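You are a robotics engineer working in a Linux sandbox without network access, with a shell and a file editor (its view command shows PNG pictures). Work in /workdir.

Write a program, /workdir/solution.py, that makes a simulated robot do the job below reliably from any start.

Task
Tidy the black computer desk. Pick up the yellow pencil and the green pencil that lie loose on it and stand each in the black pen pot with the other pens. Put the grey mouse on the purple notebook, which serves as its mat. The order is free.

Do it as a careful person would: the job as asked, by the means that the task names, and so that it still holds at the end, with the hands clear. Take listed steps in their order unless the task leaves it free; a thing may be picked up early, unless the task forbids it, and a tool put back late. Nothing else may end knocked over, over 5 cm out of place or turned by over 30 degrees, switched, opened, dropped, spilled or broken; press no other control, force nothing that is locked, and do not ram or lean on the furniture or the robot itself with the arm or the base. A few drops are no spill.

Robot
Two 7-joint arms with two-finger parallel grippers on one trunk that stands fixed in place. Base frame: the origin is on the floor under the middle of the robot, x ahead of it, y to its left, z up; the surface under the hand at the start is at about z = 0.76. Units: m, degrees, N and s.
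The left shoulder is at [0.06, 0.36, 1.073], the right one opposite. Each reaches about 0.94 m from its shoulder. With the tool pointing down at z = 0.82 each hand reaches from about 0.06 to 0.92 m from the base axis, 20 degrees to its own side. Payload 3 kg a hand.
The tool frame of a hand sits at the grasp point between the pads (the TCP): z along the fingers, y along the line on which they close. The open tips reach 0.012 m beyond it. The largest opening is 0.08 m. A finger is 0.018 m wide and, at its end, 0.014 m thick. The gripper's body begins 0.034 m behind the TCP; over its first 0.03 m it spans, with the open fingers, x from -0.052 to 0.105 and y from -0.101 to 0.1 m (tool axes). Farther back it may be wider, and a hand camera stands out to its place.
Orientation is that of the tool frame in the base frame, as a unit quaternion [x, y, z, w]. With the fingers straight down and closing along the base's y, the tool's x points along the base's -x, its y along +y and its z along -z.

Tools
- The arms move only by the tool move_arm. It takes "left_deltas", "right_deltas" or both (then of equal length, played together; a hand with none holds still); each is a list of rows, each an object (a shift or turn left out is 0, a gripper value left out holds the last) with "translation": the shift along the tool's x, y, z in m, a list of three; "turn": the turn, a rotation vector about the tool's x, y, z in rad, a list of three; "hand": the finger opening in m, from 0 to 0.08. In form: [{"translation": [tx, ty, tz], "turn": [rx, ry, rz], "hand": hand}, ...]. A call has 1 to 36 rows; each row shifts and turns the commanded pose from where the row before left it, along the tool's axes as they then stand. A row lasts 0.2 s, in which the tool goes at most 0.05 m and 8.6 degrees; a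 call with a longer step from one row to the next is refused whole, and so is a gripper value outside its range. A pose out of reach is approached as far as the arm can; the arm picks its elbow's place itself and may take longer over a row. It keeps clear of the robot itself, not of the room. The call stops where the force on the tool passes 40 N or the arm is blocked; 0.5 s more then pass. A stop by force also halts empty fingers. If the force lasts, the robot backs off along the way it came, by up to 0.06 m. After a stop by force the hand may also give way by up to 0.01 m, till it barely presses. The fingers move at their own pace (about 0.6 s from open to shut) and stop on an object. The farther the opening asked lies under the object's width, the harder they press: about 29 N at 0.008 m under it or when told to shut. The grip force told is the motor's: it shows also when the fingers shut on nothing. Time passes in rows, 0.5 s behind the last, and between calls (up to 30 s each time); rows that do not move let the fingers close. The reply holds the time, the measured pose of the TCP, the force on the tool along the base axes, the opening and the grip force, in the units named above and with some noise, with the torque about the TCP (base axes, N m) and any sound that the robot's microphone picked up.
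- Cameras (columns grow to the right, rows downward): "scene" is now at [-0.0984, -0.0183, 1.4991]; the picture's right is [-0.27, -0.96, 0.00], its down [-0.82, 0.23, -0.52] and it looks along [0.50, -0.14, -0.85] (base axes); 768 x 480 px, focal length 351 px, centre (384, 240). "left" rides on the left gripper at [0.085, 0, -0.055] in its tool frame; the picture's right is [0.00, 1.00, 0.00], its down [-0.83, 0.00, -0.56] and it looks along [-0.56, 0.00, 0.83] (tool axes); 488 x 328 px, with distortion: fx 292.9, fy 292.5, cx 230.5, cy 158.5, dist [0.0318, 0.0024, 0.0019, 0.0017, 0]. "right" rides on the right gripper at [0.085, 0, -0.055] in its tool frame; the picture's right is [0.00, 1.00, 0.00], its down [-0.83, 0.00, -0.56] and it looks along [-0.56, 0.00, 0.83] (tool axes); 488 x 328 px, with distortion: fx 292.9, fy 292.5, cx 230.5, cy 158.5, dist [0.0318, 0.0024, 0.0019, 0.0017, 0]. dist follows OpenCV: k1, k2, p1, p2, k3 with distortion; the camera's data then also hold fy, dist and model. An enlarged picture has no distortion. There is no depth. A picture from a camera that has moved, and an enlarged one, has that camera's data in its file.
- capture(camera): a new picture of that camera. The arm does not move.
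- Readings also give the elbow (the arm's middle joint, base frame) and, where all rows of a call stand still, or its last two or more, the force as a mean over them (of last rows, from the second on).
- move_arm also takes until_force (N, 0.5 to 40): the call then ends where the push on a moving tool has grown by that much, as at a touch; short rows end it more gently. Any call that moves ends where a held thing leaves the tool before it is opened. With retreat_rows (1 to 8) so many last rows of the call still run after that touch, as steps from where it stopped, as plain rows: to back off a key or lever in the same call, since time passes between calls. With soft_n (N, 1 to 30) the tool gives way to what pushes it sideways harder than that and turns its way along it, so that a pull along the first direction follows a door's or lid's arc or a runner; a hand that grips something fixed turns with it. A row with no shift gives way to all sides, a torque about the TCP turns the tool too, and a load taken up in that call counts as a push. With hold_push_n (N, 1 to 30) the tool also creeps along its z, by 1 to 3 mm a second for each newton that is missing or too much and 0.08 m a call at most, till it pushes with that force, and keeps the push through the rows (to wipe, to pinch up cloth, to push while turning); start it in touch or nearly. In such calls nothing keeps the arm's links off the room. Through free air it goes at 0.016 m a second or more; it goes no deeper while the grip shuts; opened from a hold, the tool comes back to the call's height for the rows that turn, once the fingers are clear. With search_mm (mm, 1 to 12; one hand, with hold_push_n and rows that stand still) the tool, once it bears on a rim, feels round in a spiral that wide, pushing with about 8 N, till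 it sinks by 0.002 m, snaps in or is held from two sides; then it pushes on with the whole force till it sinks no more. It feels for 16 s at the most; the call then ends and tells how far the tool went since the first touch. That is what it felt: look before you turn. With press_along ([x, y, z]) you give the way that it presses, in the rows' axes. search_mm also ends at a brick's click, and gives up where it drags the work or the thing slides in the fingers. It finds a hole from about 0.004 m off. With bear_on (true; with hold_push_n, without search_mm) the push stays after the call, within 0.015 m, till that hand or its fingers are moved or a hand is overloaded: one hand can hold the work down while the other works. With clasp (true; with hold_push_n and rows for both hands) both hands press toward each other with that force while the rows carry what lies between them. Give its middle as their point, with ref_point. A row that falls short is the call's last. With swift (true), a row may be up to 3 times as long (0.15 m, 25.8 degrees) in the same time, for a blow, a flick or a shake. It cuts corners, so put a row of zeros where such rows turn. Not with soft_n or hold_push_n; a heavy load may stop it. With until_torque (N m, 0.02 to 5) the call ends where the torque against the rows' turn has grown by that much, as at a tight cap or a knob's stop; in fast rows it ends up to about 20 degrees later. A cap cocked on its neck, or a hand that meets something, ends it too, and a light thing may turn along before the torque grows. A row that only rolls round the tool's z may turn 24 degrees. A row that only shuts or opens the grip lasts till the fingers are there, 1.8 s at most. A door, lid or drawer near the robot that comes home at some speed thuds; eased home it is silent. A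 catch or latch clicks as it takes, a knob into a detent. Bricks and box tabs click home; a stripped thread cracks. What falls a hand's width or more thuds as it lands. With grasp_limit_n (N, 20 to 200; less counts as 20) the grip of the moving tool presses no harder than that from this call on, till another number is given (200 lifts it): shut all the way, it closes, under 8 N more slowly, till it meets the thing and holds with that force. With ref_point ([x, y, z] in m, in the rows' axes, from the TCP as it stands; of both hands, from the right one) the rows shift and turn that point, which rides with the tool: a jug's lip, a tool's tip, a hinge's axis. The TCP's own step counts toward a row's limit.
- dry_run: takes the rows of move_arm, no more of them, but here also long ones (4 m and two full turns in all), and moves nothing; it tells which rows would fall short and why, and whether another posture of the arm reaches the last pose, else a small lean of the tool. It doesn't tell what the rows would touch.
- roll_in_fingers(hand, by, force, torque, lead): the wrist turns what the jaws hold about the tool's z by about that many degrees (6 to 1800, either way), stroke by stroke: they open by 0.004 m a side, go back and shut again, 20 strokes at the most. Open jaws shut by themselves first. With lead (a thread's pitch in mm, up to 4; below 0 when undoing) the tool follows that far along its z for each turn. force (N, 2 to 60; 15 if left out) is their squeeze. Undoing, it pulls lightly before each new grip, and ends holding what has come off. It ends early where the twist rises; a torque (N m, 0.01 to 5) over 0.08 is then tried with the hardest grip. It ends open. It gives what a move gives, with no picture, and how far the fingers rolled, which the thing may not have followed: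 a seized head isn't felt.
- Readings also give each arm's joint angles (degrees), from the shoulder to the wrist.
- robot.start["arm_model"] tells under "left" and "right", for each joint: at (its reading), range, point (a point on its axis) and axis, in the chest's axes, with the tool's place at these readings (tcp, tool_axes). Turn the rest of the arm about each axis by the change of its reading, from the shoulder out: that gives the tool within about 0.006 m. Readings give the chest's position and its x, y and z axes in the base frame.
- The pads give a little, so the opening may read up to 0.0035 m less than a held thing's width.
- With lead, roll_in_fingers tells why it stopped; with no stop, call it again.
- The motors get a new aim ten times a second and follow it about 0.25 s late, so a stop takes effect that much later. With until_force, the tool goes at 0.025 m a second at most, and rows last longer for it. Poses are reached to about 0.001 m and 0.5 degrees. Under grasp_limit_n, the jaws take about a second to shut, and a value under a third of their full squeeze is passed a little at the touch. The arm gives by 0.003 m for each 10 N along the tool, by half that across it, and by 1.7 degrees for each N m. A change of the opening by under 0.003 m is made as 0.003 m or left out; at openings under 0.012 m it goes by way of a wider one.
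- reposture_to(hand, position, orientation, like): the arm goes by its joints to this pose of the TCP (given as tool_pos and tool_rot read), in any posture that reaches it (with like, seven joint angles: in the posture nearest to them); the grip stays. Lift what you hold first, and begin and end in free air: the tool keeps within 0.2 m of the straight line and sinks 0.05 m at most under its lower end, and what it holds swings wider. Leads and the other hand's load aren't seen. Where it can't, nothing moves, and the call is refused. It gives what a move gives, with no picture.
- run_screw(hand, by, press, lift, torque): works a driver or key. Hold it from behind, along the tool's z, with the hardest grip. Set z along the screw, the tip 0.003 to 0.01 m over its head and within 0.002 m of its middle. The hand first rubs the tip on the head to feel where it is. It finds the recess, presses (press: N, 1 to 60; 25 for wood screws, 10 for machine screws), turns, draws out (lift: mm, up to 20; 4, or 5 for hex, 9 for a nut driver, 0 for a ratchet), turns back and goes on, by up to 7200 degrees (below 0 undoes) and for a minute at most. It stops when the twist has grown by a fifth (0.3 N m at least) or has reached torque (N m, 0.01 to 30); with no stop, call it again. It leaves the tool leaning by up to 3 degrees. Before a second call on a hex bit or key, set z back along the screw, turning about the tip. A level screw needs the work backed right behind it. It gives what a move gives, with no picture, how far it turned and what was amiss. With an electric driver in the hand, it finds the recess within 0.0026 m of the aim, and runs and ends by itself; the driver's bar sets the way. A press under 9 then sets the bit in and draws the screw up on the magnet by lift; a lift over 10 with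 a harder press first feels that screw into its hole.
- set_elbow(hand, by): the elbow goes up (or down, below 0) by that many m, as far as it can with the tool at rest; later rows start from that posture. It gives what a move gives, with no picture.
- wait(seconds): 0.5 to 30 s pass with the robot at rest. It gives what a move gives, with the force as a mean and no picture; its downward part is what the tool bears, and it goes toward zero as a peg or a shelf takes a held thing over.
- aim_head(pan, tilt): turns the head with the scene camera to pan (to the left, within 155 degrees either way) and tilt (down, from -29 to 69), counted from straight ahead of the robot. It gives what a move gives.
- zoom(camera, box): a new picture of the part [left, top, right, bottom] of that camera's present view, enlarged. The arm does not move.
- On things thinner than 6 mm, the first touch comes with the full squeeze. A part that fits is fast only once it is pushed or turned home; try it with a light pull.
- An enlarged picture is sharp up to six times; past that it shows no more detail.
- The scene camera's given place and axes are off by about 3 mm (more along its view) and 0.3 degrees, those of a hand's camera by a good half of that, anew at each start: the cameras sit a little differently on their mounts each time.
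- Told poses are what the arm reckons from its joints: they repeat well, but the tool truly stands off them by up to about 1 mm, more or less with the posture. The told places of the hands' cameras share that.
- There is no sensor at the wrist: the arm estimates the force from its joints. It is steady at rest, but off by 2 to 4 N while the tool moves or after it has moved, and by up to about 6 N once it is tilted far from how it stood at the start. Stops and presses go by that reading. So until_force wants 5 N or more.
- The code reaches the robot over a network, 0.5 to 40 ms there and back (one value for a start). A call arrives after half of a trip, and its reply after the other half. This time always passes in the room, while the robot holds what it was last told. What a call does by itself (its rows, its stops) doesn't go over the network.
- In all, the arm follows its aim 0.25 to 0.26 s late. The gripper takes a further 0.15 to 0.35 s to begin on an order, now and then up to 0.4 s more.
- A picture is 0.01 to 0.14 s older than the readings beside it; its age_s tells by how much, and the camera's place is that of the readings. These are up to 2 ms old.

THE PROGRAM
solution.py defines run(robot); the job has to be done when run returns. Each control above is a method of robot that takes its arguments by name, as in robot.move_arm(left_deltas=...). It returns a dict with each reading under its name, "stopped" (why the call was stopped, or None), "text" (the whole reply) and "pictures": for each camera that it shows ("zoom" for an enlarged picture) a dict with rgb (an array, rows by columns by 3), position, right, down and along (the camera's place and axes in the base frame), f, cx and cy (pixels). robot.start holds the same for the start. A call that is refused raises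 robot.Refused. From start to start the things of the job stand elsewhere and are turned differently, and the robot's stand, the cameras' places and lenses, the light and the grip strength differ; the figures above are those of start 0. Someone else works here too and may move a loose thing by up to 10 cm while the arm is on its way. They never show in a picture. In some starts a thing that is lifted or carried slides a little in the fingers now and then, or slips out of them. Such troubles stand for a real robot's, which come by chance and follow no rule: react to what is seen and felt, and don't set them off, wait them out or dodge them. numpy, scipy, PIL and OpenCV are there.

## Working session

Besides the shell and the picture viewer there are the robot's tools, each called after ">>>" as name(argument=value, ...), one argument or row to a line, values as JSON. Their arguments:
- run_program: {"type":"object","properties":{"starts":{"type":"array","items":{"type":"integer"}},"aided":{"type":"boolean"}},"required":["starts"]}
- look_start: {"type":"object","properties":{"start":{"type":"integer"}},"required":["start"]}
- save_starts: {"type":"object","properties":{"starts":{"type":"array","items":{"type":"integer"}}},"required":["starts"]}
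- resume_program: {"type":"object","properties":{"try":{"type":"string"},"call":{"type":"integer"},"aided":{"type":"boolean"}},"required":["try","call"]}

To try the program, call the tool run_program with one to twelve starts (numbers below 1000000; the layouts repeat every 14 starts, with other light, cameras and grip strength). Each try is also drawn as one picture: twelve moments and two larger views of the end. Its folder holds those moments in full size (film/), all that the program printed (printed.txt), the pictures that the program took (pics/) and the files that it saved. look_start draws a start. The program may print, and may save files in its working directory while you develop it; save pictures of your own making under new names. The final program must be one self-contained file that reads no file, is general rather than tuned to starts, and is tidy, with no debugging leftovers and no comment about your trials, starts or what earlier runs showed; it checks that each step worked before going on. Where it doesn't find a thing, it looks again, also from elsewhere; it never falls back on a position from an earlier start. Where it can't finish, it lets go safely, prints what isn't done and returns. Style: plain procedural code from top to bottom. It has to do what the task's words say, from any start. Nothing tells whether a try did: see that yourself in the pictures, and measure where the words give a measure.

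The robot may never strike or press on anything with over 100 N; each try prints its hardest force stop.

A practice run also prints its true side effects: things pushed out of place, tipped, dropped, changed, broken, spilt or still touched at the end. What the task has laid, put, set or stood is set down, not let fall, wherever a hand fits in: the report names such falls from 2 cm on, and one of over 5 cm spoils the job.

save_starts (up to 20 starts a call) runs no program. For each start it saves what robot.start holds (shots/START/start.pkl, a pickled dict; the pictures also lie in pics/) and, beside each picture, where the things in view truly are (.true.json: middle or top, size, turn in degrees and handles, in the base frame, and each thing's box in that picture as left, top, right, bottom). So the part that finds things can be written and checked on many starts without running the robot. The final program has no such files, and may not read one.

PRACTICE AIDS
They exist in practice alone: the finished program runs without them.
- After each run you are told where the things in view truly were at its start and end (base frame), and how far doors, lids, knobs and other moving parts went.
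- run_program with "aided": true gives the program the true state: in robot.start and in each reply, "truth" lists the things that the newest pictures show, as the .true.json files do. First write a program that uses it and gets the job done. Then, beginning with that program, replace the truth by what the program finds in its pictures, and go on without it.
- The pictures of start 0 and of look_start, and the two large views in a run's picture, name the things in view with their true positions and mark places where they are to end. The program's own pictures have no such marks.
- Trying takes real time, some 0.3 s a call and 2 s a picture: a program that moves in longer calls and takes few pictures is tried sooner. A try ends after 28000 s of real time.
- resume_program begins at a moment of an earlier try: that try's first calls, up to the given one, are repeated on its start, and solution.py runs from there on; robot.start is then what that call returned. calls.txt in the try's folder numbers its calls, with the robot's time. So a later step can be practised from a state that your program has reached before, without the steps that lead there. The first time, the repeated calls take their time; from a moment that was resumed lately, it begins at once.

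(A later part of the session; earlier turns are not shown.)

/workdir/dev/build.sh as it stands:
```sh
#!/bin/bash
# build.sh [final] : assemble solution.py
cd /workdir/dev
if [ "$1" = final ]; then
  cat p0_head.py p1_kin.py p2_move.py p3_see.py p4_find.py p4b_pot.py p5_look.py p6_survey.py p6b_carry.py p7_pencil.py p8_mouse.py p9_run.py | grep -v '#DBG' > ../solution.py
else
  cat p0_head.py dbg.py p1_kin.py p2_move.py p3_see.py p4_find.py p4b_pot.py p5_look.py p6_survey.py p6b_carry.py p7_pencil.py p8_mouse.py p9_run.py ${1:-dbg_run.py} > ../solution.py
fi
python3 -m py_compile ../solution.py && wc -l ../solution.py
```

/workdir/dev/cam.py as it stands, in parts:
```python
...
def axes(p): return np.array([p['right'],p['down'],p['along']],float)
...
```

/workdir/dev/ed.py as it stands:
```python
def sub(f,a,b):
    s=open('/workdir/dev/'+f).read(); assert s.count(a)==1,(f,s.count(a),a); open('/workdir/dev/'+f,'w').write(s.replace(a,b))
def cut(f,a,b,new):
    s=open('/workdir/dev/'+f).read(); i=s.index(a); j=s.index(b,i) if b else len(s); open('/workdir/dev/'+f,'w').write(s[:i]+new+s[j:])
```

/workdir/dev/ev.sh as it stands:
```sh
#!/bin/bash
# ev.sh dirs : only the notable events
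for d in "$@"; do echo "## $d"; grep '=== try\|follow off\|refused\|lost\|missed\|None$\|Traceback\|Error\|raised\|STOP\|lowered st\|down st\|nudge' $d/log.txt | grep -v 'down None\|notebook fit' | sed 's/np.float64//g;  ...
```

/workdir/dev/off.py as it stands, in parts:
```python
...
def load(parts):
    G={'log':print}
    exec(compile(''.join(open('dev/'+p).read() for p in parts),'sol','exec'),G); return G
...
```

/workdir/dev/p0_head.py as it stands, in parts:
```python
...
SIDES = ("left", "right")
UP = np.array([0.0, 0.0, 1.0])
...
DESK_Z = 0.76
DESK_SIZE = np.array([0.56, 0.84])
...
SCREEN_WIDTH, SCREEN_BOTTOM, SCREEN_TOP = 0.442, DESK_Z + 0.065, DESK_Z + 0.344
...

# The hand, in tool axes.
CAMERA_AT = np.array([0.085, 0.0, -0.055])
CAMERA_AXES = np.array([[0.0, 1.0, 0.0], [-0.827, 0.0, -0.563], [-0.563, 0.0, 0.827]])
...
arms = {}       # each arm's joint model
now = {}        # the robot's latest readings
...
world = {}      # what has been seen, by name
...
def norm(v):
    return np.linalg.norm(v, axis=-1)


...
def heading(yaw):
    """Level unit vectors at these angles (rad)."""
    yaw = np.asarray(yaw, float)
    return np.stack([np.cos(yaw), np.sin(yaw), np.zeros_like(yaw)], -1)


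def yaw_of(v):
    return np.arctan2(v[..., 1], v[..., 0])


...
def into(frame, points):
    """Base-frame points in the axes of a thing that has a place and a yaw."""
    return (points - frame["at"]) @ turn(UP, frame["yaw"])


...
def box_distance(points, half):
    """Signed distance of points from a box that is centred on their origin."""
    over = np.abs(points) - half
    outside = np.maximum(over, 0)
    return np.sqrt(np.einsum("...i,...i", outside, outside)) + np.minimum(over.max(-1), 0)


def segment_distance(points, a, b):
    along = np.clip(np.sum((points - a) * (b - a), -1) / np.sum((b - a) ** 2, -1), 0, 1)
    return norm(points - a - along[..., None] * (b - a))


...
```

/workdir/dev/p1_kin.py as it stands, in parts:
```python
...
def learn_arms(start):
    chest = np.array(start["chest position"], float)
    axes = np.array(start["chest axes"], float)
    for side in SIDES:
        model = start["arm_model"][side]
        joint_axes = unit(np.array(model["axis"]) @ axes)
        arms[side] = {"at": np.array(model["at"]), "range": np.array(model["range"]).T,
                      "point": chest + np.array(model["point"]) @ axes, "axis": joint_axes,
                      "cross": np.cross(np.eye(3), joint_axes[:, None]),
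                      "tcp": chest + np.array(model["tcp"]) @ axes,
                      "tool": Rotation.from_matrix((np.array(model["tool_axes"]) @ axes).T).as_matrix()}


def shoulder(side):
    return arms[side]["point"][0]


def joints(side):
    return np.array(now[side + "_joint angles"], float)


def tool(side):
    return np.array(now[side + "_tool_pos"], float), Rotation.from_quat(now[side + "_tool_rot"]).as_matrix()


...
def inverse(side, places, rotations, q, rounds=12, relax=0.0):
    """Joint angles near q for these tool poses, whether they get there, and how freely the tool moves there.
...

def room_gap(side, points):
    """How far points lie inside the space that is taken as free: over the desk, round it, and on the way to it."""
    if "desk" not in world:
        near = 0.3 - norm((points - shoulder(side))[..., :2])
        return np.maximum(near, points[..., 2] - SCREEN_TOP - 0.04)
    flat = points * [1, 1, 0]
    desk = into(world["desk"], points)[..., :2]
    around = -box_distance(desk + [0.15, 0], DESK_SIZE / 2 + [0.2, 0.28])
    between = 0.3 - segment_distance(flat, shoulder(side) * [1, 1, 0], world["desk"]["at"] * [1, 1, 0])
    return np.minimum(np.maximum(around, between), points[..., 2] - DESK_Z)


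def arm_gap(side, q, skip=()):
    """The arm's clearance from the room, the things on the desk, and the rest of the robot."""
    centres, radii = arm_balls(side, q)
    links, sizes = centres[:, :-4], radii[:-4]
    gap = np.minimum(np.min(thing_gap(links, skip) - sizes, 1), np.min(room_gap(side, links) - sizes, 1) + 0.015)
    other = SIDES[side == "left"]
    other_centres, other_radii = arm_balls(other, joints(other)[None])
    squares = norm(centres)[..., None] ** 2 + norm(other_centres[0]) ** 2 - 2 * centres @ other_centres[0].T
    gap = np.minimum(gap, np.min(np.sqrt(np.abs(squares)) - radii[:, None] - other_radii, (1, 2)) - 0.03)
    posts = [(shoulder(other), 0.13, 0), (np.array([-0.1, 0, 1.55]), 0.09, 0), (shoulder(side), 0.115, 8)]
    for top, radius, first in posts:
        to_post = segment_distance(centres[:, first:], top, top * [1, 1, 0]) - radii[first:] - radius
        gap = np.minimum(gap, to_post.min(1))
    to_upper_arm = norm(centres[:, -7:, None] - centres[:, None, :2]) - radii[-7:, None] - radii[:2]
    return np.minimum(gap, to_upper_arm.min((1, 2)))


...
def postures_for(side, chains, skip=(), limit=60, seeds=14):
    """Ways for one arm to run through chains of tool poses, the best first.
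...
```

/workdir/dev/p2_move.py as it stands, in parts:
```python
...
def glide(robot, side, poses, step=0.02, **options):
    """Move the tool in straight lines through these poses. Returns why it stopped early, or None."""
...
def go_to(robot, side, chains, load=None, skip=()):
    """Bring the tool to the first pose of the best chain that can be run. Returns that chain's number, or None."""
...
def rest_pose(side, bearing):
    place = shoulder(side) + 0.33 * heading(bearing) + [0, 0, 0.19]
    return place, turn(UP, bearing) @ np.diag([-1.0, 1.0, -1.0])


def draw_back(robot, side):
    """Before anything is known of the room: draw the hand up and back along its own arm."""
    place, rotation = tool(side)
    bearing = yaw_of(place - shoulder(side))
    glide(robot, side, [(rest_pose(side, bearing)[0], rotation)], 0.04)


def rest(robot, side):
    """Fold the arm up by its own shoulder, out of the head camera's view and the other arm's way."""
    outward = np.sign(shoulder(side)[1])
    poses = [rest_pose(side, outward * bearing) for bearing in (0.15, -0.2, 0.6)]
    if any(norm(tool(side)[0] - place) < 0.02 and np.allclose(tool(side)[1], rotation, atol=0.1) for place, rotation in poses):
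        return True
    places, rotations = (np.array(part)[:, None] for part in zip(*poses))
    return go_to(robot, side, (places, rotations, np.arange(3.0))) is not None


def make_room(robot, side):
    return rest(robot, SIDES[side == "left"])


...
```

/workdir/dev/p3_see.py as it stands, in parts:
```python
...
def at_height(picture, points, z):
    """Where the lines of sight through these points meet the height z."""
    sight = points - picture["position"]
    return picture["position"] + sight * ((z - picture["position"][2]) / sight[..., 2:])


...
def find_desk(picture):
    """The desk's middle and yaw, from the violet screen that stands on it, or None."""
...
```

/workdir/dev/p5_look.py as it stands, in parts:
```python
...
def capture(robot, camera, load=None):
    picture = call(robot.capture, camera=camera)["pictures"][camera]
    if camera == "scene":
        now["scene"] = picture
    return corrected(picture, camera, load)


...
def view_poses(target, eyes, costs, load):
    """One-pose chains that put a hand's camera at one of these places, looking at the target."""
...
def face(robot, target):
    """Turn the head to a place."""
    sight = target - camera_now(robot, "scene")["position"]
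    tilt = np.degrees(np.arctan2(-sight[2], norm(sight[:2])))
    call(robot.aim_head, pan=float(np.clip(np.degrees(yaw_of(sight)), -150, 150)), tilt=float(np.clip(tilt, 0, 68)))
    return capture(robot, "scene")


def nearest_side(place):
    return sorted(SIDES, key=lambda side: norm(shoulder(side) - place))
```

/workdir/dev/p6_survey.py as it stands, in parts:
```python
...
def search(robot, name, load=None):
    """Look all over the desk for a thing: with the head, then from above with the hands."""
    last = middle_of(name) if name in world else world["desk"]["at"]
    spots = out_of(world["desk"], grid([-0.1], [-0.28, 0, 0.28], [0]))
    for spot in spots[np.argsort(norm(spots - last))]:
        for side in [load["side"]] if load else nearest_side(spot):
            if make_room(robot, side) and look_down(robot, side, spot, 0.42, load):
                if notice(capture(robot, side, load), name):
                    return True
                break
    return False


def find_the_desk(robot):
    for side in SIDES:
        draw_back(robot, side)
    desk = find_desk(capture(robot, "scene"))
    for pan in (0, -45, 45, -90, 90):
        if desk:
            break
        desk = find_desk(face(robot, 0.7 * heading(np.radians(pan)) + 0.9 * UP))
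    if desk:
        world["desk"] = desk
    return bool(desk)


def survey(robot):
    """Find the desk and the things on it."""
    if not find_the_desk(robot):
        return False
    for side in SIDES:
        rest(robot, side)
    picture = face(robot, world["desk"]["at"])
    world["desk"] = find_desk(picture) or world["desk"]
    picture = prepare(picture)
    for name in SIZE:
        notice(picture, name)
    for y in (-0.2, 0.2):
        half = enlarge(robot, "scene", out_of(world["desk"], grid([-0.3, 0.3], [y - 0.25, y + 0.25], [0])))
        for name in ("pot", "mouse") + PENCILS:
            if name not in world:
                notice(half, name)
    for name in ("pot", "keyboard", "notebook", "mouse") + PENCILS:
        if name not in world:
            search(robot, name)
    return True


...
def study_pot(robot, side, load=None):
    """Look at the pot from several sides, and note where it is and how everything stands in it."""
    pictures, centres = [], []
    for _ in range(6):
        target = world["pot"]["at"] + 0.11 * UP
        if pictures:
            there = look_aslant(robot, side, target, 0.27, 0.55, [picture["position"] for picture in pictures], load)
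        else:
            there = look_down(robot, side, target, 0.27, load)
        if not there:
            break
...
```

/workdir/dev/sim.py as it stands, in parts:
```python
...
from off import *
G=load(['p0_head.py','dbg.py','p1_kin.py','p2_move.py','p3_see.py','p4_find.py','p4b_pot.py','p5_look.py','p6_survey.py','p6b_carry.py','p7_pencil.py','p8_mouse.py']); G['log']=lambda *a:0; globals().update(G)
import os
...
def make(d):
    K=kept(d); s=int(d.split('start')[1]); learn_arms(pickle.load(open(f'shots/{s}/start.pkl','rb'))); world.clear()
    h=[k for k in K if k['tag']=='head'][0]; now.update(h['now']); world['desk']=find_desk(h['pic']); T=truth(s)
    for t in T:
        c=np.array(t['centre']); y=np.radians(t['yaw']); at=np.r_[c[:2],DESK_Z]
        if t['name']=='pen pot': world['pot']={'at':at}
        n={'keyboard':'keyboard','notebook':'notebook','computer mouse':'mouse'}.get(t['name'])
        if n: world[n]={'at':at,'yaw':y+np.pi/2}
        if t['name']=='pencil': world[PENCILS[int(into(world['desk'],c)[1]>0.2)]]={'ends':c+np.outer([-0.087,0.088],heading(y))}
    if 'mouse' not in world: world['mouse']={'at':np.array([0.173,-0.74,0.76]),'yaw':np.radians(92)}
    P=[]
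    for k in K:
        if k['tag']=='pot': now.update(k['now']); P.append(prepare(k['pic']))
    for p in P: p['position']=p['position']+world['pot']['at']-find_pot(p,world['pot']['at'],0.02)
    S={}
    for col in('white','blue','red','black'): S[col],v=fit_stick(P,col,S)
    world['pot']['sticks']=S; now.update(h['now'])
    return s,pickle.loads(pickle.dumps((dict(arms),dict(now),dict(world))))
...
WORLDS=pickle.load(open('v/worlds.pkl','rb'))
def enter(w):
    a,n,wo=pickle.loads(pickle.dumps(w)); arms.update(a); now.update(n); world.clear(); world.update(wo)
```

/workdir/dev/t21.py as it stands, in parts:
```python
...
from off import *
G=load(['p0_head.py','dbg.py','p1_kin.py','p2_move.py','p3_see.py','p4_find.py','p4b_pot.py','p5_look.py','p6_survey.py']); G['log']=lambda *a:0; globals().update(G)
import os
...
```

View /workdir/v/show.png

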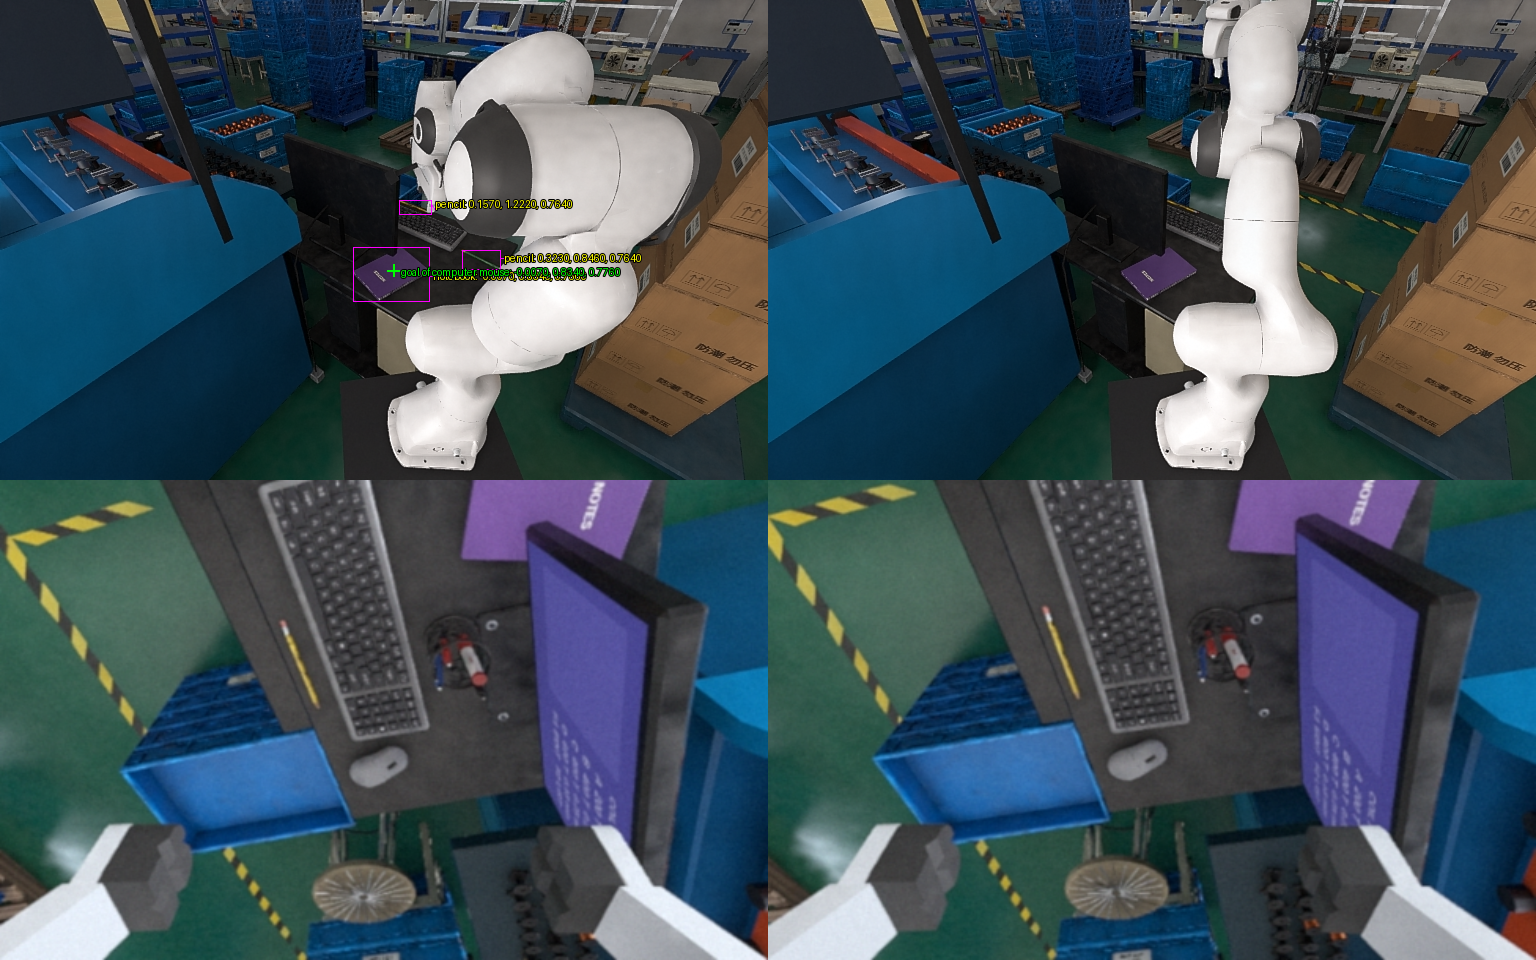

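```bash
cd /workdir; cat dev/t16.py dev/t17.py; python3 - <<'EOF'
import sys; sys.path.insert(0,'dev')
from sim import *
for s,w in WORLDS:
    enter(w); st=pickle.load(open(f'shots/{s}/start.pkl','rb'))
    print(s%14,'desk',world['desk']['at'][:2].round(2),round(np.degrees(world['desk']['yaw'])),[ (sd,round(np.degrees(yaw_of(np.array(st[sd+'_tool_pos'])-shoulder(sd)))),round(norm((np.array(st[sd+'_tool_pos'])-shoulder(sd))[:2]),2),round(np.degrees(yaw_of(world['desk']['at']-shoulder(sd))))) for sd in SIDES], st['head pan, tilt'])
EOF
```

```text
from t17 import *
import time
class Fake:
    class Refused(Exception): pass
    def reposture_to(self,hand,position,like,orientation):
        self.path.append(like); return {hand+'_joint angles':like,hand+'_tool_pos':position,hand+'_tool_rot':orientation,'stopped':None}
def put(side,q):
    p,R=forward(side,q[None])[:2]; now[side+'_joint angles']=q; now[side+'_tool_pos']=p[0]; now[side+'_tool_rot']=Rotation.from_matrix(R[0]).as_quat()
def carry(side,ld,ch,g,q,target,skip):
    put(side,inverse(side,ch[0][g,-1:]+0.02*UP,ch[1][g,-1:],q[None])[0][0]); now[side+'_width']=ld['width']
    F=Fake(); F.path=[joints(side)]; t=time.time(); c2=target(); way=go_to(F,side,c2,ld,skip); t=time.time()-t
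    if way is None: return 'NOWAY',None
    pl,R=forward(side,np.array(F.path))[:2]; pts=placed(pl,R,ld['points']); PATHS.append(pts.mean(1))
    return '%s %.0fs c%.1f %s'%(side[0],t,c2[2][way],' '.join('%d'%(100*(z-DESK_Z)+.5) for z in pts[...,2].min(1))),way
ims=[]
for s,w in [WORLDS[int(i)] for i in sys.argv[1:]]:
    enter(w); out=[]; PATHS=[]
    for name in PENCILS:
        rests(); side=pencil_arm(name); ch,near=pencil_grasps(name); _,g,q=postures_for(side,ch,(name,))[0]; ld=grasped(side,name,near[g],ch[0][g,-1],ch[1][g,-1])
        out.append(carry(side,ld,ch,g,q,lambda:insertions(ld),(name,))[0]); world.pop(name)
    for _ in range(3):
        rests(); t=time.time(); side,onward,relay=mouse_plan(); t=time.time()-t; ch=mouse_grasps(onward); ws=postures_for(side,ch,('mouse',))
        if not ws: out.append('NOGRASP'); break
        _,g,q=ws[0]; ld=mouse_load(side,ch[0][g,-1],ch[1][g,-1]); put(side,q)
        direct=least_cost(side,on_notebook(ld),('mouse','notebook'))<relay+1
        o,way=carry(side,ld,ch,g,q,(lambda:on_notebook(ld)) if direct else (lambda:on_free_desk(ld,SIDES[side=='left'])),('mouse','notebook') if direct else ('mouse',))
        out.append('M(%.0fs,%.0f) '%(t,np.degrees(MOUSE_TILTS[g%9]))+o)
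        if direct or way is None: break
        note_left(ld)
    print(s%14,' | '.join(out),flush=True); enter(w); ims.append(draw(s%14,PATHS))
tile(ims,4,'v/show%s.png'%sys.argv[1],0.95)
from plan import *
def rests():
    for side in SIDES:
        p,R=map(np.array,zip(*[rest_pose(side,np.sign(shoulder(side)[1])*b) for b in (0.15,-0.2,0.6)])); ws=postures_for(side,(p[:,None],R[:,None],np.arange(3.)))
        if ws: now[side+'_joint angles']=ws[0][2]
if __name__=='__main__':
  for s,w in WORLDS:
    enter(w); rests(); [world.pop(n) for n in PENCILS]
    ch=mouse_grasps(); out=[]
    for side in SIDES:
        ws=postures_for(side,ch,('mouse',)); 
        if not ws: out.append(side[0]+' -'); continue
        c,g,q=ws[0]; ld=mouse_load(side,ch[0][g,-1],ch[1][g,-1]); c2=on_notebook(ld); w2=postures_for(side,c2,('mouse','notebook'))
        out.append('%s grasp %.1f tilt %.0f -> %s'%(side[0],c,np.degrees(np.arccos(-ch[1][g,-1,2,2])),'%.1f (%.1f)'%(w2[0][0],c2[2][w2[0][1]]) if w2 else None))
    print(s%14,np.isfinite(ch[2]).sum(),out)
0 desk [ 0.59 -0.12] -1 [('left', -49, np.float64(0.41), -42), ('right', -5, np.float64(0.48), 24)] [-15.6, 58.7]
1 desk [ 0.58 -0.12] 0 [('left', -21, np.float64(0.52), -43), ('right', 19, np.float64(0.47), 25)] [-8.1, 42.9]
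2 desk [ 0.53 -0.07] 0 [('left', -19, np.float64(0.5), -42), ('right', 15, np.float64(0.48), 32)] [-14.9, 57.5]
3 desk [0.63 0.03] -1 [('left', -3, np.float64(0.56), -30), ('right', 25, np.float64(0.55), 34)] [-13.7, 56.7]
4 desk [0.53 0.03] 0 [('left', -13, np.float64(0.45), -35), ('right', 24, np.float64(0.49), 40)] [-0.5, 56.0]
5 desk [ 0.46 -0.7 ] -45 [('left', -47, np.float64(0.62), -69), ('right', -23, np.float64(0.29), -41)] [-35.3, 52.3]
6 desk [ 0.57 -0.12] 1 [('left', -26, np.float64(0.49), -43), ('right', 13, np.float64(0.39), 25)] [-4.9, 46.0]
7 desk [ 0.58 -0.13] 0 [('left', -42, np.float64(0.47), -43), ('right', 9, np.float64(0.39), 24)] [-5.9, 42.7]
8 desk [ 0.58 -0.12] 0 [('left', -26, np.float64(0.59), -43), ('right', 0, np.float64(0.49), 24)] [-11.5, 53.5]
9 desk [ 0.63 -0.12] 0 [('left', -17, np.float64(0.58), -40), ('right', 5, np.float64(0.52), 23)] [1.7, 51.5]
10 desk [ 0.64 -0.17] 0 [('left', -19, np.float64(0.58), -42), ('right', -7, np.float64(0.44), 18)] [-0.3, 50.2]
11 desk [ 0.59 -0.12] -1 [('left', -15, np.float64(0.55), -42), ('right', 13, np.float64(0.45), 25)] [-4.9, 48.0]
12 desk [ 0.64 -0.17] -1 [('left', -16, np.float64(0.5), -43), ('right', 7, np.float64(0.5), 18)] [-10.1, 42.5]
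```

```bash
cd /workdir; grep -h 'refused\|follow off' runs/0[12]*/log.txt | cut -c1-260; grep -n 'refused' -B3 runs/021_start5/log.txt | cut -c1-160 | head -40; grep -h 'reposture' runs/021_start5/calls.txt | head -3 | cut -c1-300
```

```text
[61] follow off [ 65.   2.  -0. 141. -16.  64.  54.] [ 44.6   1.8  20.5 140.6 -16.9  63.9  54.7] None
[54] follow off [ 53.  -1.  -0. 142.  -8.  64.  42.] [ 32.6  -1.   19.7 141.9  -7.8  64.6  42.1] None
[54] follow off [ 59.   1.   0. 140. -13.  67.  33.] [ 38.8   1.2  20.3 140.  -13.6  66.9  33.8] None
[171] follow off [  30.  -12.   -1.  137.   98.   32. -109.] [  29.5  -12.    -0.5  136.9   97.8   33.  -108.6] stopped (left hand): the held thing left the tool; the commanded pose is now the measured one
[51] follow off [ 31.   9.   7. 130.  20.  45. -46.] [ 35.2   9.8   7.  136.6   8.7  40.5 -40.4] stopped (right hand): the held thing left the tool; the commanded pose is now the measured one
[234] follow off [ 13.  21.   1. 133.  26.  30.  24.] [ 12.8  20.6   1.2 133.6  25.3  30.   24.4] stopped (left hand): the held thing left the tool; the commanded pose is now the measured one
[452] follow off [ 11.   3. -13. 144. -15.  27.  63.] [  8.1   7.2 -11.7 143.3 -15.9  23.4  65.3] stopped (right hand): the held thing left the tool; the commanded pose is now the measured one
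[477] follow off [-13.  -3.   8. 136.   8.  55.  38.] [-18.   -0.7  13.  136.2   8.1  51.2  38. ] stopped (right hand): the held thing left the tool; the commanded pose is now the measured one
[55] follow off [ 35.   7.   9. 136.  -4.  40. -65.] [ 31.4  16.5  12.5 134.8   3.8  35.2 -54.4] stopped (left hand): the held thing left the tool; the commanded pose is now the measured one
[233] follow off [ -4.  42.  13.  98. -13.  41. -10.] [ -3.8  41.4  12.5  97.3 -12.7  42.  -10. ] stopped (left hand): the held thing left the tool; the commanded pose is now the measured one
[70] refused [-13.  -3.  49. 170. -42.  12.   5.] it found no way there; nothing moved
[85] refused [ 113.  -50.  -81.  166.  -71.   54. -165.] it found no way there; nothing moved
[85] refused [  93.  -16.  -82.  163.  -94.   13. -139.] it found no way there; nothing moved
[525] follow off [   9.    4.    2.  160.   10.   25. -163.] [   8.2    4.3    3.4  160.     9.6   24.9 -162.3] stopped (right hand): the held thing left the tool; the commanded pose is now the measured one
[651] refused [  88.  -15. -104.  118.  -38.   99.  -27.] it found no way there; nothing moved
[160] follow off [ 20.  16.  -4. 144.  12.  30.  -1.] [ 18.1  16.2  -1.6 144.2  10.7  29.8   0. ] stopped (left hand): the held thing left the tool; the commanded pose is now the measured one
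[321] follow off [ 17.  18.  -1. 142.  85.   2. -92.] [ 14.4  17.7   2.4 142.2  84.3   1.8 -91.9] stopped (right hand): the held thing left the tool; the commanded pose is now the measured one
[157] follow off [ 21.  25.  -3. 122.  -1.  46.  26.] [ 1.380e+01  2.420e+01  1.000e+00  1.263e+02 -1.000e-01  4.060e+01
[218] follow off [ 15.  26.   3. 123.  18.  37.  -4.] [ 12.7  25.8   3.9 123.2  15.4  37.8  -1.7] stopped (left hand): the held thing left the tool; the commanded pose is now the measured one
[319] refused [  71.  -31. -102.  162.  -69.   34.  -16.] it found no way there; nothing moved
[319] refused [  70.  -31. -104.  163.  -71.   33.  -18.] it found no way there; nothing moved
[342] refused [  65.  -29. -101.  163.  -65.   33.  -19.] it found no way there; nothing moved
[342] refused [  65.  -30. -101.  163.  -66.   34.  -18.] it found no way there; nothing moved
[342] refused [  65.  -30. -101.  163.  -65.   33.  -18.] it found no way there; nothing moved
[289] follow off [ 54.  56. -23.  78.  -0.  43.  76.] [ 53.1  55.  -22.3  78.5  -0.9  42.6  75.4] stopped (right hand): the held thing left the tool; the commanded pose is now the measured one
218-[319] inhand yellow pencil true [67.5 -0.8  8.7] model [66.2  0.   8.5] w 0.0062 tilt 0 z [0.779, 0.787]
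219-[319] held [[9.0, -0.0, 0.0], [9.0, 0.0, -0.0]]
220-[319] path right [(np.float64(14.9), 0, 18), (np.float64(53.1), 1, 18), (np.float64(15.5), 3, 18), (np.float64(15.6), 4, 19), (np.float64(22.9), 5, 19)]
221:[319] refused [  71.  -31. -102.  162.  -69.   34.  -16.] it found no way there; nothing moved
222-[319] path right [(np.float64(15.0), 0, 18), (np.float64(14.9), 1, 18), (np.float64(16.8), 2, 18), (np.float64(15.3), 3, 19), (np.float64(15.9), 4, 19)]
223:[319] refused [  70.  -31. -104.  163.  -71.   33.  -18.] it found no way there; nothing moved
224-[319] path right [(np.float64(14.3), 0, 18), (np.float64(30.2), 1, 18), (np.float64(15.0), 3, 19)]
225:[342] refused [  65.  -29. -101.  163.  -65.   33.  -19.] it found no way there; nothing moved
226-[342] path right [(np.float64(15.4), 0, 18), (np.float64(20.2), 2, 18)]
227:[342] refused [  65.  -30. -101.  163.  -66.   34.  -18.] it found no way there; nothing moved
228-[342] path right [(np.float64(18.5), 0, 18), (np.float64(15.1), 1, 18)]
229:[342] refused [  65.  -30. -101.  163.  -65.   33.  -18.] it found no way there; nothing moved
4 5.2 s reposture_to
9 12.3 s reposture_to
10 13.3 s reposture_to
```

```bash
cd /workdir/dev; python3 - <<'EOF'
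from ed import *
sub('p1_kin.py','''        arms[side] = {"at": np.array(model["at"]), "range": np.array(model["range"]).T,
''','''        limits = np.array(model["range"], float).T
        limits[1, 3] = min(limits[1, 3], ELBOW_FOLD)
        arms[side] = {"at": np.array(model["at"]), "range": limits,
''')
sub('p1_kin.py','''                      "tool": Rotation.from_matrix((np.array(model["tool_axes"]) @ axes).T).as_matrix()}
''','''                      "tool": Rotation.from_matrix((np.array(model["tool_axes"]) @ axes).T).as_matrix()}
        arms[side]["home"] = yaw_of(np.array(start[side + "_tool_pos"]) - shoulder(side))
''')
sub('p0_head.py','''# The hand, in tool axes.
''','''ELBOW_FOLD = 164                              # degrees; folded farther, the arm comes too near itself

# The hand, in tool axes.
''')
cut('p1_kin.py','def room_gap(','def arm_gap(','''def room_gap(side, points):
    """How far points lie inside the space taken as free: where the arm began, round the desk, and on the way to it."""
    flat, foot = points * [1, 1, 0], shoulder(side) * [1, 1, 0]
    home = np.minimum(0.24 - segment_distance(flat, foot, foot + 0.3 * heading(arms[side]["home"])), points[..., 2] - DESK_Z - 0.15)
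    if "desk" not in world:
        return np.maximum(home, points[..., 2] - SCREEN_TOP - 0.04)
    around = -box_distance(into(world["desk"], points)[..., :2] + [0.15, 0], DESK_SIZE / 2 + [0.2, 0.28])
    between = 0.3 - segment_distance(flat, foot, world["desk"]["at"] * [1, 1, 0])
    return np.minimum(np.max([home, around, between], 0), points[..., 2] - DESK_Z)


''')
cut('p2_move.py','def draw_back(','def make_room(','''def draw_back(robot, side):
    """Before anything is known of the room: draw the hand up and back along its own arm."""
    glide(robot, side, [(rest_pose(side, arms[side]["home"])[0], tool(side)[1])], 0.04)


def rest(robot, side):
    """Fold the arm up by its own shoulder, out of the head camera's view and the other arm's way."""
    bearings = np.r_[np.sign(shoulder(side)[1]) * np.array([0.15, -0.2, 0.6]), arms[side]["home"]]
    places, rotations = (np.array(part) for part in zip(*[rest_pose(side, bearing) for bearing in bearings]))
    place, rotation = tool(side)
    if np.any((norm(places - place) < 0.02) & (np.abs(rotations - rotation).max((1, 2)) < 0.1)):
        return True
    return go_to(robot, side, (places[:, None], rotations[:, None], np.arange(4.0))) is not None


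''')
sub('t17.py',"for b in (0.15,-0.2,0.6)])); ws=postures_for(side,(p[:,None],R[:,None],np.arange(3.)))","for b in (0.15,-0.2,0.6,arms[side]['home']*np.sign(shoulder(side)[1]))])); ws=postures_for(side,(p[:,None],R[:,None],np.arange(4.)))\n        if not ws: print('no rest',side)")
EOF
cd ..; rm v/worlds.pkl; time python3 dev/t16.py 5
```

```text
5 r 7s c1.2 2 4 4 4 4 4 4 4 5 5 5 4 6 6 10 11 14 18 20 19 | r 8s c1.2 2 4 4 4 3 2 4 4 4 4 4 5 5 6 6 7 9 11 15 20 19 | M(1s,45) r 7s c0.5 2 4 5 4 4 4 4 4 5 4 4 4 4 4 5 4 4 4 4 4 4
real	0m44.365s
user	0m42.803s
sys	0m1.431s
```

```bash
cd /workdir/dev; python3 - <<'EOF'
from ed import *
cut('p1_kin.py','def room_gap(','def arm_gap(','''def room_gap(side, points):
    """How far points lie inside the space taken as free: where the arm began, round the desk, and on the way to it."""
    flat, foot = points * [1, 1, 0], shoulder(side) * [1, 1, 0]
    home = np.minimum(0.24 - segment_distance(flat, foot, foot + 0.3 * heading(arms[side]["home"])), points[..., 2] - DESK_Z - 0.15)
    between = 0.3 - segment_distance(flat, foot, world.get("desk", world["gaze"])["at"] * [1, 1, 0])
    if "desk" not in world:
        return np.maximum(home, np.minimum(between + 0.05, points[..., 2] - SCREEN_TOP - 0.04))
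    around = -box_distance(into(world["desk"], points)[..., :2] + [0.15, 0], DESK_SIZE / 2 + [0.2, 0.28])
    return np.minimum(np.max([home, around, between], 0), points[..., 2] - DESK_Z)


''')
cut('p6_survey.py','def find_the_desk(','def survey(','''def desk_views(robot):
    """Pictures that may show the screen: by the head as it stands and turned about, then by a hand from high up."""
    picture = capture(robot, "scene")
    yield picture
    for turned in (0.6, -0.6, 1.2, -1.2):
        yield face(robot, 0.7 * heading(yaw_of(picture["along"]) + turned) + 0.9 * UP)
    spot = world["gaze"]["at"]
    side = nearest_side(spot)[0]
    for turned in (-1, 1, -2, 2, 0):
        outward = heading(yaw_of(spot - shoulder(side)) + turned)
        eyes = spot + np.outer([0.24, 0.18, 0.12], outward) + 0.68 * UP
        if go_to(robot, side, view_poses(spot - 0.1 * outward + 0.1 * UP, eyes, np.arange(3.0), None)) is not None:
            yield capture(robot, side)


def find_the_desk(robot):
    view = robot.start["pictures"]["scene"]
    world["gaze"] = {"at": at_height(view, np.add(view["position"], view["along"]), DESK_Z)}
    for side in SIDES:
        draw_back(robot, side)
    for picture in desk_views(robot):
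        desk = find_desk(picture)
        if desk:
            world["desk"] = desk
            return True
    return False


''')
sub('p6_survey.py','"""Look all over the desk for a thing: with the head, then from above with the hands."""','"""Look all over the desk for a thing, from above with the hands."""')
sub('sim.py',"world['desk']=find_desk(h['pic']);","world['desk']=find_desk(h['pic']); world['gaze']=world['desk'];")
EOF
cd ..; rm v/worlds.pkl; cat > dev/t22.py <<'EOF'
from sim import *
from t17 import rests
class Fake:
    class Refused(Exception): pass
    def reposture_to(self,hand,position,like,orientation):
        print('   ->',np.round(position,2),np.round(like)); return {hand+'_joint angles':like,hand+'_tool_pos':position,hand+'_tool_rot':orientation,'stopped':None}
for s in (13,27):
    st=pickle.load(open(f'shots/{s}/start.pkl','rb')); learn_arms(st); world.clear(); now.update({k:v for k,v in st.items() if k!='pictures'})
    view=st['pictures']['scene']; spot=at_height(view, np.add(view["position"], view["along"]), DESK_Z); world['gaze']={'at':spot}; print(spot)
    for sd in SIDES:
        p,R=rest_pose(sd,arms[sd]['home'])[0],tool(sd)[1]; now[sd+'_joint angles']=inverse(sd,p[None],R[None],joints(sd)[None],30)[0][0]; now[sd+'_tool_pos']=p
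    side = nearest_side(spot)[0]
    for turned in (-1, 1, -2, 2, 0):
        outward = heading(yaw_of(spot - shoulder(side)) + turned)
        eyes = spot + np.outer([0.24, 0.18, 0.12], outward) + 0.68 * UP
        w=go_to(Fake(), side, view_poses(spot - 0.1 * outward + 0.1 * UP, eyes, np.arange(3.0), None)); print(turned,w,None if w is None else eyes[w//12].round(2))
EOF
python3 dev/t22.py
```

```text
[-0.0101468   1.01881266  0.76      ]
   -> [0.07 0.87 1.34] [ -88.  -12.    3.   95.  -10.   87. -133.]
   -> [0.06 1.03 1.36] [ -92.   15.    8.   63.  -19.   82. -180.]
-1 24 [0.08 1.09 1.44]
   -> [-0.07  1.02  1.36] [-103.   18.    1.   56.    4.   86. -158.]
1 25 [-0.12  1.07  1.44]
   -> [0.17 0.92 1.35] [ -74.  -16.    3.  111.  -44.   55. -154.]
-2 0 [0.22 0.94 1.44]
   -> [-0.14  0.92  1.38] [-103.    2.   -6.   75.   -3.   86. -104.]
2 3 [-0.22  0.9   1.44]
0 None None
[0.21920932 1.01654301 0.76      ]
   -> [0.14 0.87 1.35] [ -71.  -10.   -4.   92.  -15.   89. -123.]
   -> [0.3  1.01 1.36] [ -59.   20.   -3.   57.  -27.   85. -160.]
-1 24 [0.33 1.06 1.44]
   -> [0.16 1.04 1.36] [ -92.   20.   11.   56.    7.   84. -168.]
1 24 [0.14 1.1  1.44]
   -> [0.35 0.86 1.36] [ -59.  -15.    5.  109.  -35.   51. -170.]
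-2 11 [0.41 0.87 1.44]
   -> [0.06 0.96 1.37] [ -90.   -1.    1.   82.   -1.   77. -114.]
2 2 [-0.02  0.97  1.44]
0 None None
```

```bash
cd /workdir; dev/build.sh
```

```text
1873 ../solution.py
```

>>> run_program(
  starts=[5,13,19],
  aided=true,
)

```text
start 5: the program ran to its end; ended at 344 s after 278 calls; force stops 0; side effects: none; picture: runs/023_start5/film.png
truly, at the start (base frame, m): pencil middle [0.344, -0.479, 0.764], turned 55.0 degrees; pen pot middle [0.462, -0.684, 0.809], turned 135.0 degrees; pencil middle [0.68, -0.416, 0.764], turned -29.0 degrees; notebook middle [0.698, -0.689, 0.766], turned 34.0 degrees; pen middle [0.443, -0.663, 0.835], turned -43.0 degrees; pen middle [0.468, -0.656, 0.835], turned -105.0 degrees; keyboard middle [0.412, -0.549, 0.773], turned -135.0 degrees; pen middle [0.454, -0.711, 0.835], turned 71.0 degrees; marker pen middle [0.472, -0.697, 0.831], turned -118.0 degrees
truly, at the end (base frame, m): pencil middle [0.446, -0.688, 0.835], turned -163.0 degrees; pen pot middle [0.462, -0.684, 0.809], turned 135.0 degrees; pencil middle [0.436, -0.7, 0.849], turned -172.0 degrees; computer mouse middle [0.689, -0.668, 0.792], turned 176.0 degrees; notebook middle [0.698, -0.689, 0.766], turned 34.0 degrees
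All done.

start 13: the program ran to its end; ended at 397 s after 275 calls; force stops 0; side effects: none; picture: runs/023_start13/film.png
truly, at the start (base frame, m): pencil middle [0.157, 1.222, 0.764], turned 135.0 degrees; pencil middle [0.323, 0.846, 0.764], turned 130.0 degrees; notebook middle [-0.007, 0.834, 0.766], turned 118.0 degrees
truly, at the end (base frame, m): pencil middle [-0.001, 1.083, 0.842], turned -157.0 degrees; pen pot middle [-0.016, 1.063, 0.809], turned 45.0 degrees; pencil middle [0.007, 1.046, 0.847], turned -10.0 degrees; computer mouse middle [-0.058, 1.342, 0.779], turned 154.0 degrees; notebook middle [-0.007, 0.834, 0.766], turned 118.0 degrees
Not done: the mouse is not on the notebook.

start 19: the program ran to its end; ended at 772 s after 567 calls; force stops 0; side effects: none; picture: runs/023_start19/film.png
truly, at the start (base frame, m): pencil middle [0.344, -0.479, 0.764], turned 55.0 degrees; pen pot middle [0.462, -0.684, 0.809], turned 135.0 degrees; pencil middle [0.68, -0.416, 0.764], turned -29.0 degrees; notebook middle [0.698, -0.689, 0.766], turned 34.0 degrees; pen middle [0.443, -0.663, 0.835], turned -43.0 degrees; pen middle [0.468, -0.656, 0.835], turned -105.0 degrees; keyboard middle [0.412, -0.549, 0.773], turned -135.0 degrees; pen middle [0.454, -0.711, 0.835], turned 71.0 degrees; marker pen middle [0.472, -0.697, 0.831], turned -118.0 degrees
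truly, at the end (base frame, m): pencil middle [0.442, -0.672, 0.839], turned 104.0 degrees; pen pot middle [0.462, -0.683, 0.809], turned 135.0 degrees; pencil middle [0.452, -0.695, 0.834], turned 46.0 degrees; computer mouse middle [0.679, -0.416, 0.779], turned 66.0 degrees; notebook middle [0.698, -0.689, 0.766], turned 34.0 degrees
Not done: the mouse is not on the notebook.
```

```bash
cd /workdir; dev/ev.sh runs/023_*; echo; awk '/=== try mouse/{f=1} f' runs/023_start19/log.txt | sed 's/np.float64//g' | grep -v ' pic ' | cut -c1-210 | head -90
```

```text
## runs/023_start13
 [29] seen keyboard None [29] seen notebook None [29] seen mouse None [29] seen pot None [29] seen mouse None [29] seen yellow None [29] seen green None [29] seen pot None [29] seen mouse None [29] seen yellow None [29] seen green None [41] seen notebook None [44] seen mouse None x2 [54] seen green None
[56] === try yellow
[170] === try green
[258] === try mouse
## runs/023_start19
 [8] seen keyboard None [8] seen notebook None [8] seen mouse None x2 [8] seen yellow None [8] seen green None [8] seen mouse None [15] seen notebook None x2
[28] === try yellow
[150] === try green [172] seen green None
[255] === try mouse x3 [435] seen mouse None x3
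[451] === try mouse [473] seen mouse None x3
[489] === try mouse [507] seen mouse None x3
[523] === try mouse [546] seen mouse None x3
[562] === try mouse [580] seen mouse None x3
[596] === try mouse [618] seen mouse None x3
[634] === try mouse [686] seen notebook None
## runs/023_start5
 [8] seen keyboard None [8] seen notebook None [8] seen mouse None x2 [8] seen yellow None [8] seen green None [8] seen mouse None [15] seen notebook None x2
[32] === try yellow
[148] === try green [166] seen green None
[260] === try mouse

[255] === try mouse
[255] path right [((2.6), 0, 8)]
[266] mouse plan [(100, 'left', [3.7, 3.7, 3.7, 3.7, 3.7, 3.7, 3.7, 3.7, 3.7]), ((2.8), 'right', [4.0, 2.4, 5.2, 1.7, 5.1, 1.2, 3.5, 1.7, 2.5])]
[266] path right [((4.1), 0, 6)]
[274] notebook fit 0.78 None
[274] seen notebook [ 0.698 -0.686  0.76 ] 0.78 err [0 3] yaw 1 tilt 0
[276] path right [((4.5), 0, 7)]
[286] seen mouse [ 0.174 -0.739  0.76 ] 1.16 err [1 1] yaw -1 tilt 0
[286] path right [((2.7), 0, 3)]
[294] seen mouse [ 0.171 -0.726  0.76 ] 0.61 err [-2 14] yaw -9 tilt 0
[299] down None
[301] shut 0.0611 37.2
[302] path right []
[302] path right [((20.4), 0, 20), ((20.5), 1, 20), ((21.1), 2, 20), ((14.8), 4, 2)]
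[324] touch 6 stopped in row 11 (right hand): the forc [-0.1  0.   2.9] [-1.6, -0.2, 0.3]
[327] === try mouse
[327] path right [((0.7), 0, 3)]
[332] mouse plan [(100, 'left', [4.0, 4.0, 4.0, 4.0, 4.0, 4.0, 4.0, 4.0, 4.0]), ((3.2), 'right', [4.1, 3.3, 5.5, 2.1, 4.8, 1.6, 3.6, 1.5, 2.6])]
[332] path right [((4.1), 0, 7)]
[341] notebook fit 0.86 None
[341] seen notebook [ 0.697 -0.686  0.76 ] 0.86 err [-1  3] yaw 1 tilt 0
[342] path right [((4.7), 0, 7)]
[352] seen mouse [ 0.163 -0.752  0.76 ] 1.16 err [1 1] yaw -0 tilt 0
[352] path right [((3.1), 0, 3)]
[361] seen mouse [ 0.16  -0.738  0.76 ] 0.73 err [-2 15] yaw -5 tilt 0
[365] down None
[367] shut 0.0602 37.3
[369] path right []
[369] path right [((20.8), 0, 20), ((21.0), 1, 20), ((21.0), 2, 20), ((21.2), 3, 20), ((21.9), 4, 20)]
[409] touch 6 stopped in row 11 (right hand): the forc [ 0.1 -0.2  2.6] [-2.2, 0.1, 0.0]
[413] === try mouse
[413] path right [((0.6), 0, 3)]
[419] mouse plan [(100, 'left', [4.0, 4.0, 4.0, 4.0, 4.0, 4.0, 4.0, 4.0, 4.0]), ((3.2), 'right', [4.1, 3.0, 5.7, 2.2, 4.8, 1.7, 3.4, 1.5, 2.8])]
[419] path right [((4.3), 0, 7)]
[428] notebook fit 0.84 None
[428] seen notebook [ 0.698 -0.686  0.76 ] 0.84 err [0 3] yaw 1 tilt 0
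[429] path right [((1.4), 0, 1)]
[430] seen mouse [ 0.685 -0.419  0.76 ] 1.17 err [-2  2] yaw -1 tilt 0
[430] path right [((3.3), 0, 2)]
[435] seen mouse None
[436] path right [((1.5), 0, 1)]
[438] seen mouse [ 0.686 -0.422  0.76 ] 1.18 err [-1 -1] yaw -1 tilt 0
[438] path right [((3.3), 0, 1)]
[442] seen mouse None
[444] path right [((1.5), 0, 1)]
[446] seen mouse [ 0.686 -0.421  0.76 ] 1.18 err [-1  0] yaw -1 tilt 0
[446] path right [((3.3), 0, 1)]
[450] seen mouse None
[451] === try mouse
[451] path right [((0.4), 0, 2)]
[454] mouse plan [(100, 'left', [3.9, 3.9, 3.9, 3.9, 3.9, 3.9, 3.9, 3.9, 3.9]), ((3.2), 'right', [4.0, 2.9, 5.9, 2.1, 4.8, 1.5, 3.3, 1.4, 2.5])]
[454] path right [((4.3), 0, 7)]
[465] notebook fit 0.85 None
[465] seen notebook [ 0.698 -0.686  0.76 ] 0.85 err [0 3] yaw 1 tilt 0
[466] path right [((1.4), 0, 1)]
[468] seen mouse [ 0.686 -0.419  0.76 ] 1.17 err [-1  2] yaw -1 tilt 0
[468] path right [((3.2), 0, 2)]
[473] seen mouse None
[475] path right [((1.4), 0, 1)]
[477] seen mouse [ 0.686 -0.422  0.76 ] 1.18 err [-1 -1] yaw -1 tilt 0
[477] path right [((3.2), 0, 1)]
[481] seen mouse None
[482] path right [((1.5), 0, 1)]
[484] seen mouse [ 0.687 -0.422  0.76 ] 1.18 err [ 0 -1] yaw -1 tilt 0
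[484] path right [((3.1), 0, 1)]
[488] seen mouse None
[489] === try mouse
[489] path right [((0.4), 0, 2)]
[493] mouse plan [(100, 'left', [4.0, 4.0, 4.0, 4.0, 4.0, 4.0, 4.0, 4.0, 4.0]), ((3.3), 'right', [4.0, 3.0, 5.5, 2.2, 5.3, 1.7, 3.4, 1.5, 2.6])]
[493] path right [((1.8), 0, 2)]
[498] notebook fit 0.85 None
[498] seen notebook [ 0.698 -0.686  0.76 ] 0.85 err [0 3] yaw 1 tilt 0
[499] path right [((1.4), 0, 1)]
[501] seen mouse [ 0.686 -0.42   0.76 ] 1.17 err [-1  1] yaw -1 tilt 0
[501] path right [((3.3), 0, 2)]
[507] seen mouse None
[508] path right [((1.5), 0, 1)]
[510] seen mouse [ 0.687 -0.422  0.76 ] 1.18 err [ 0 -1] yaw -1 tilt 0
[510] path right [((3.3), 0, 1)]
[514] seen mouse None
[516] path right [((1.5), 0, 1)]
[518] seen mouse [ 0.687 -0.422  0.76 ] 1.18 err [ 0 -1] yaw -1 tilt 0
[518] path right [((3.3), 0, 1)]
[522] seen mouse None
[523] === try mouse
[523] path right [((0.4), 0, 2)]
[526] mouse plan [(100, 'left', [4.3, 4.3, 4.3, 4.3, 4.3, 4.3, 4.3, 4.3, 4.3]), ((3.4), 'right', [4.0, 2.8, 5.5, 2.2, 4.8, 1.9, 3.5, 1.8, 2.7])]
[526] path right [((4.2), 0, 7)]
[536] notebook fit 0.85 None
[536] seen notebook [ 0.698 -0.686  0.76 ] 0.85 err [0 3] yaw 1 tilt 0
```

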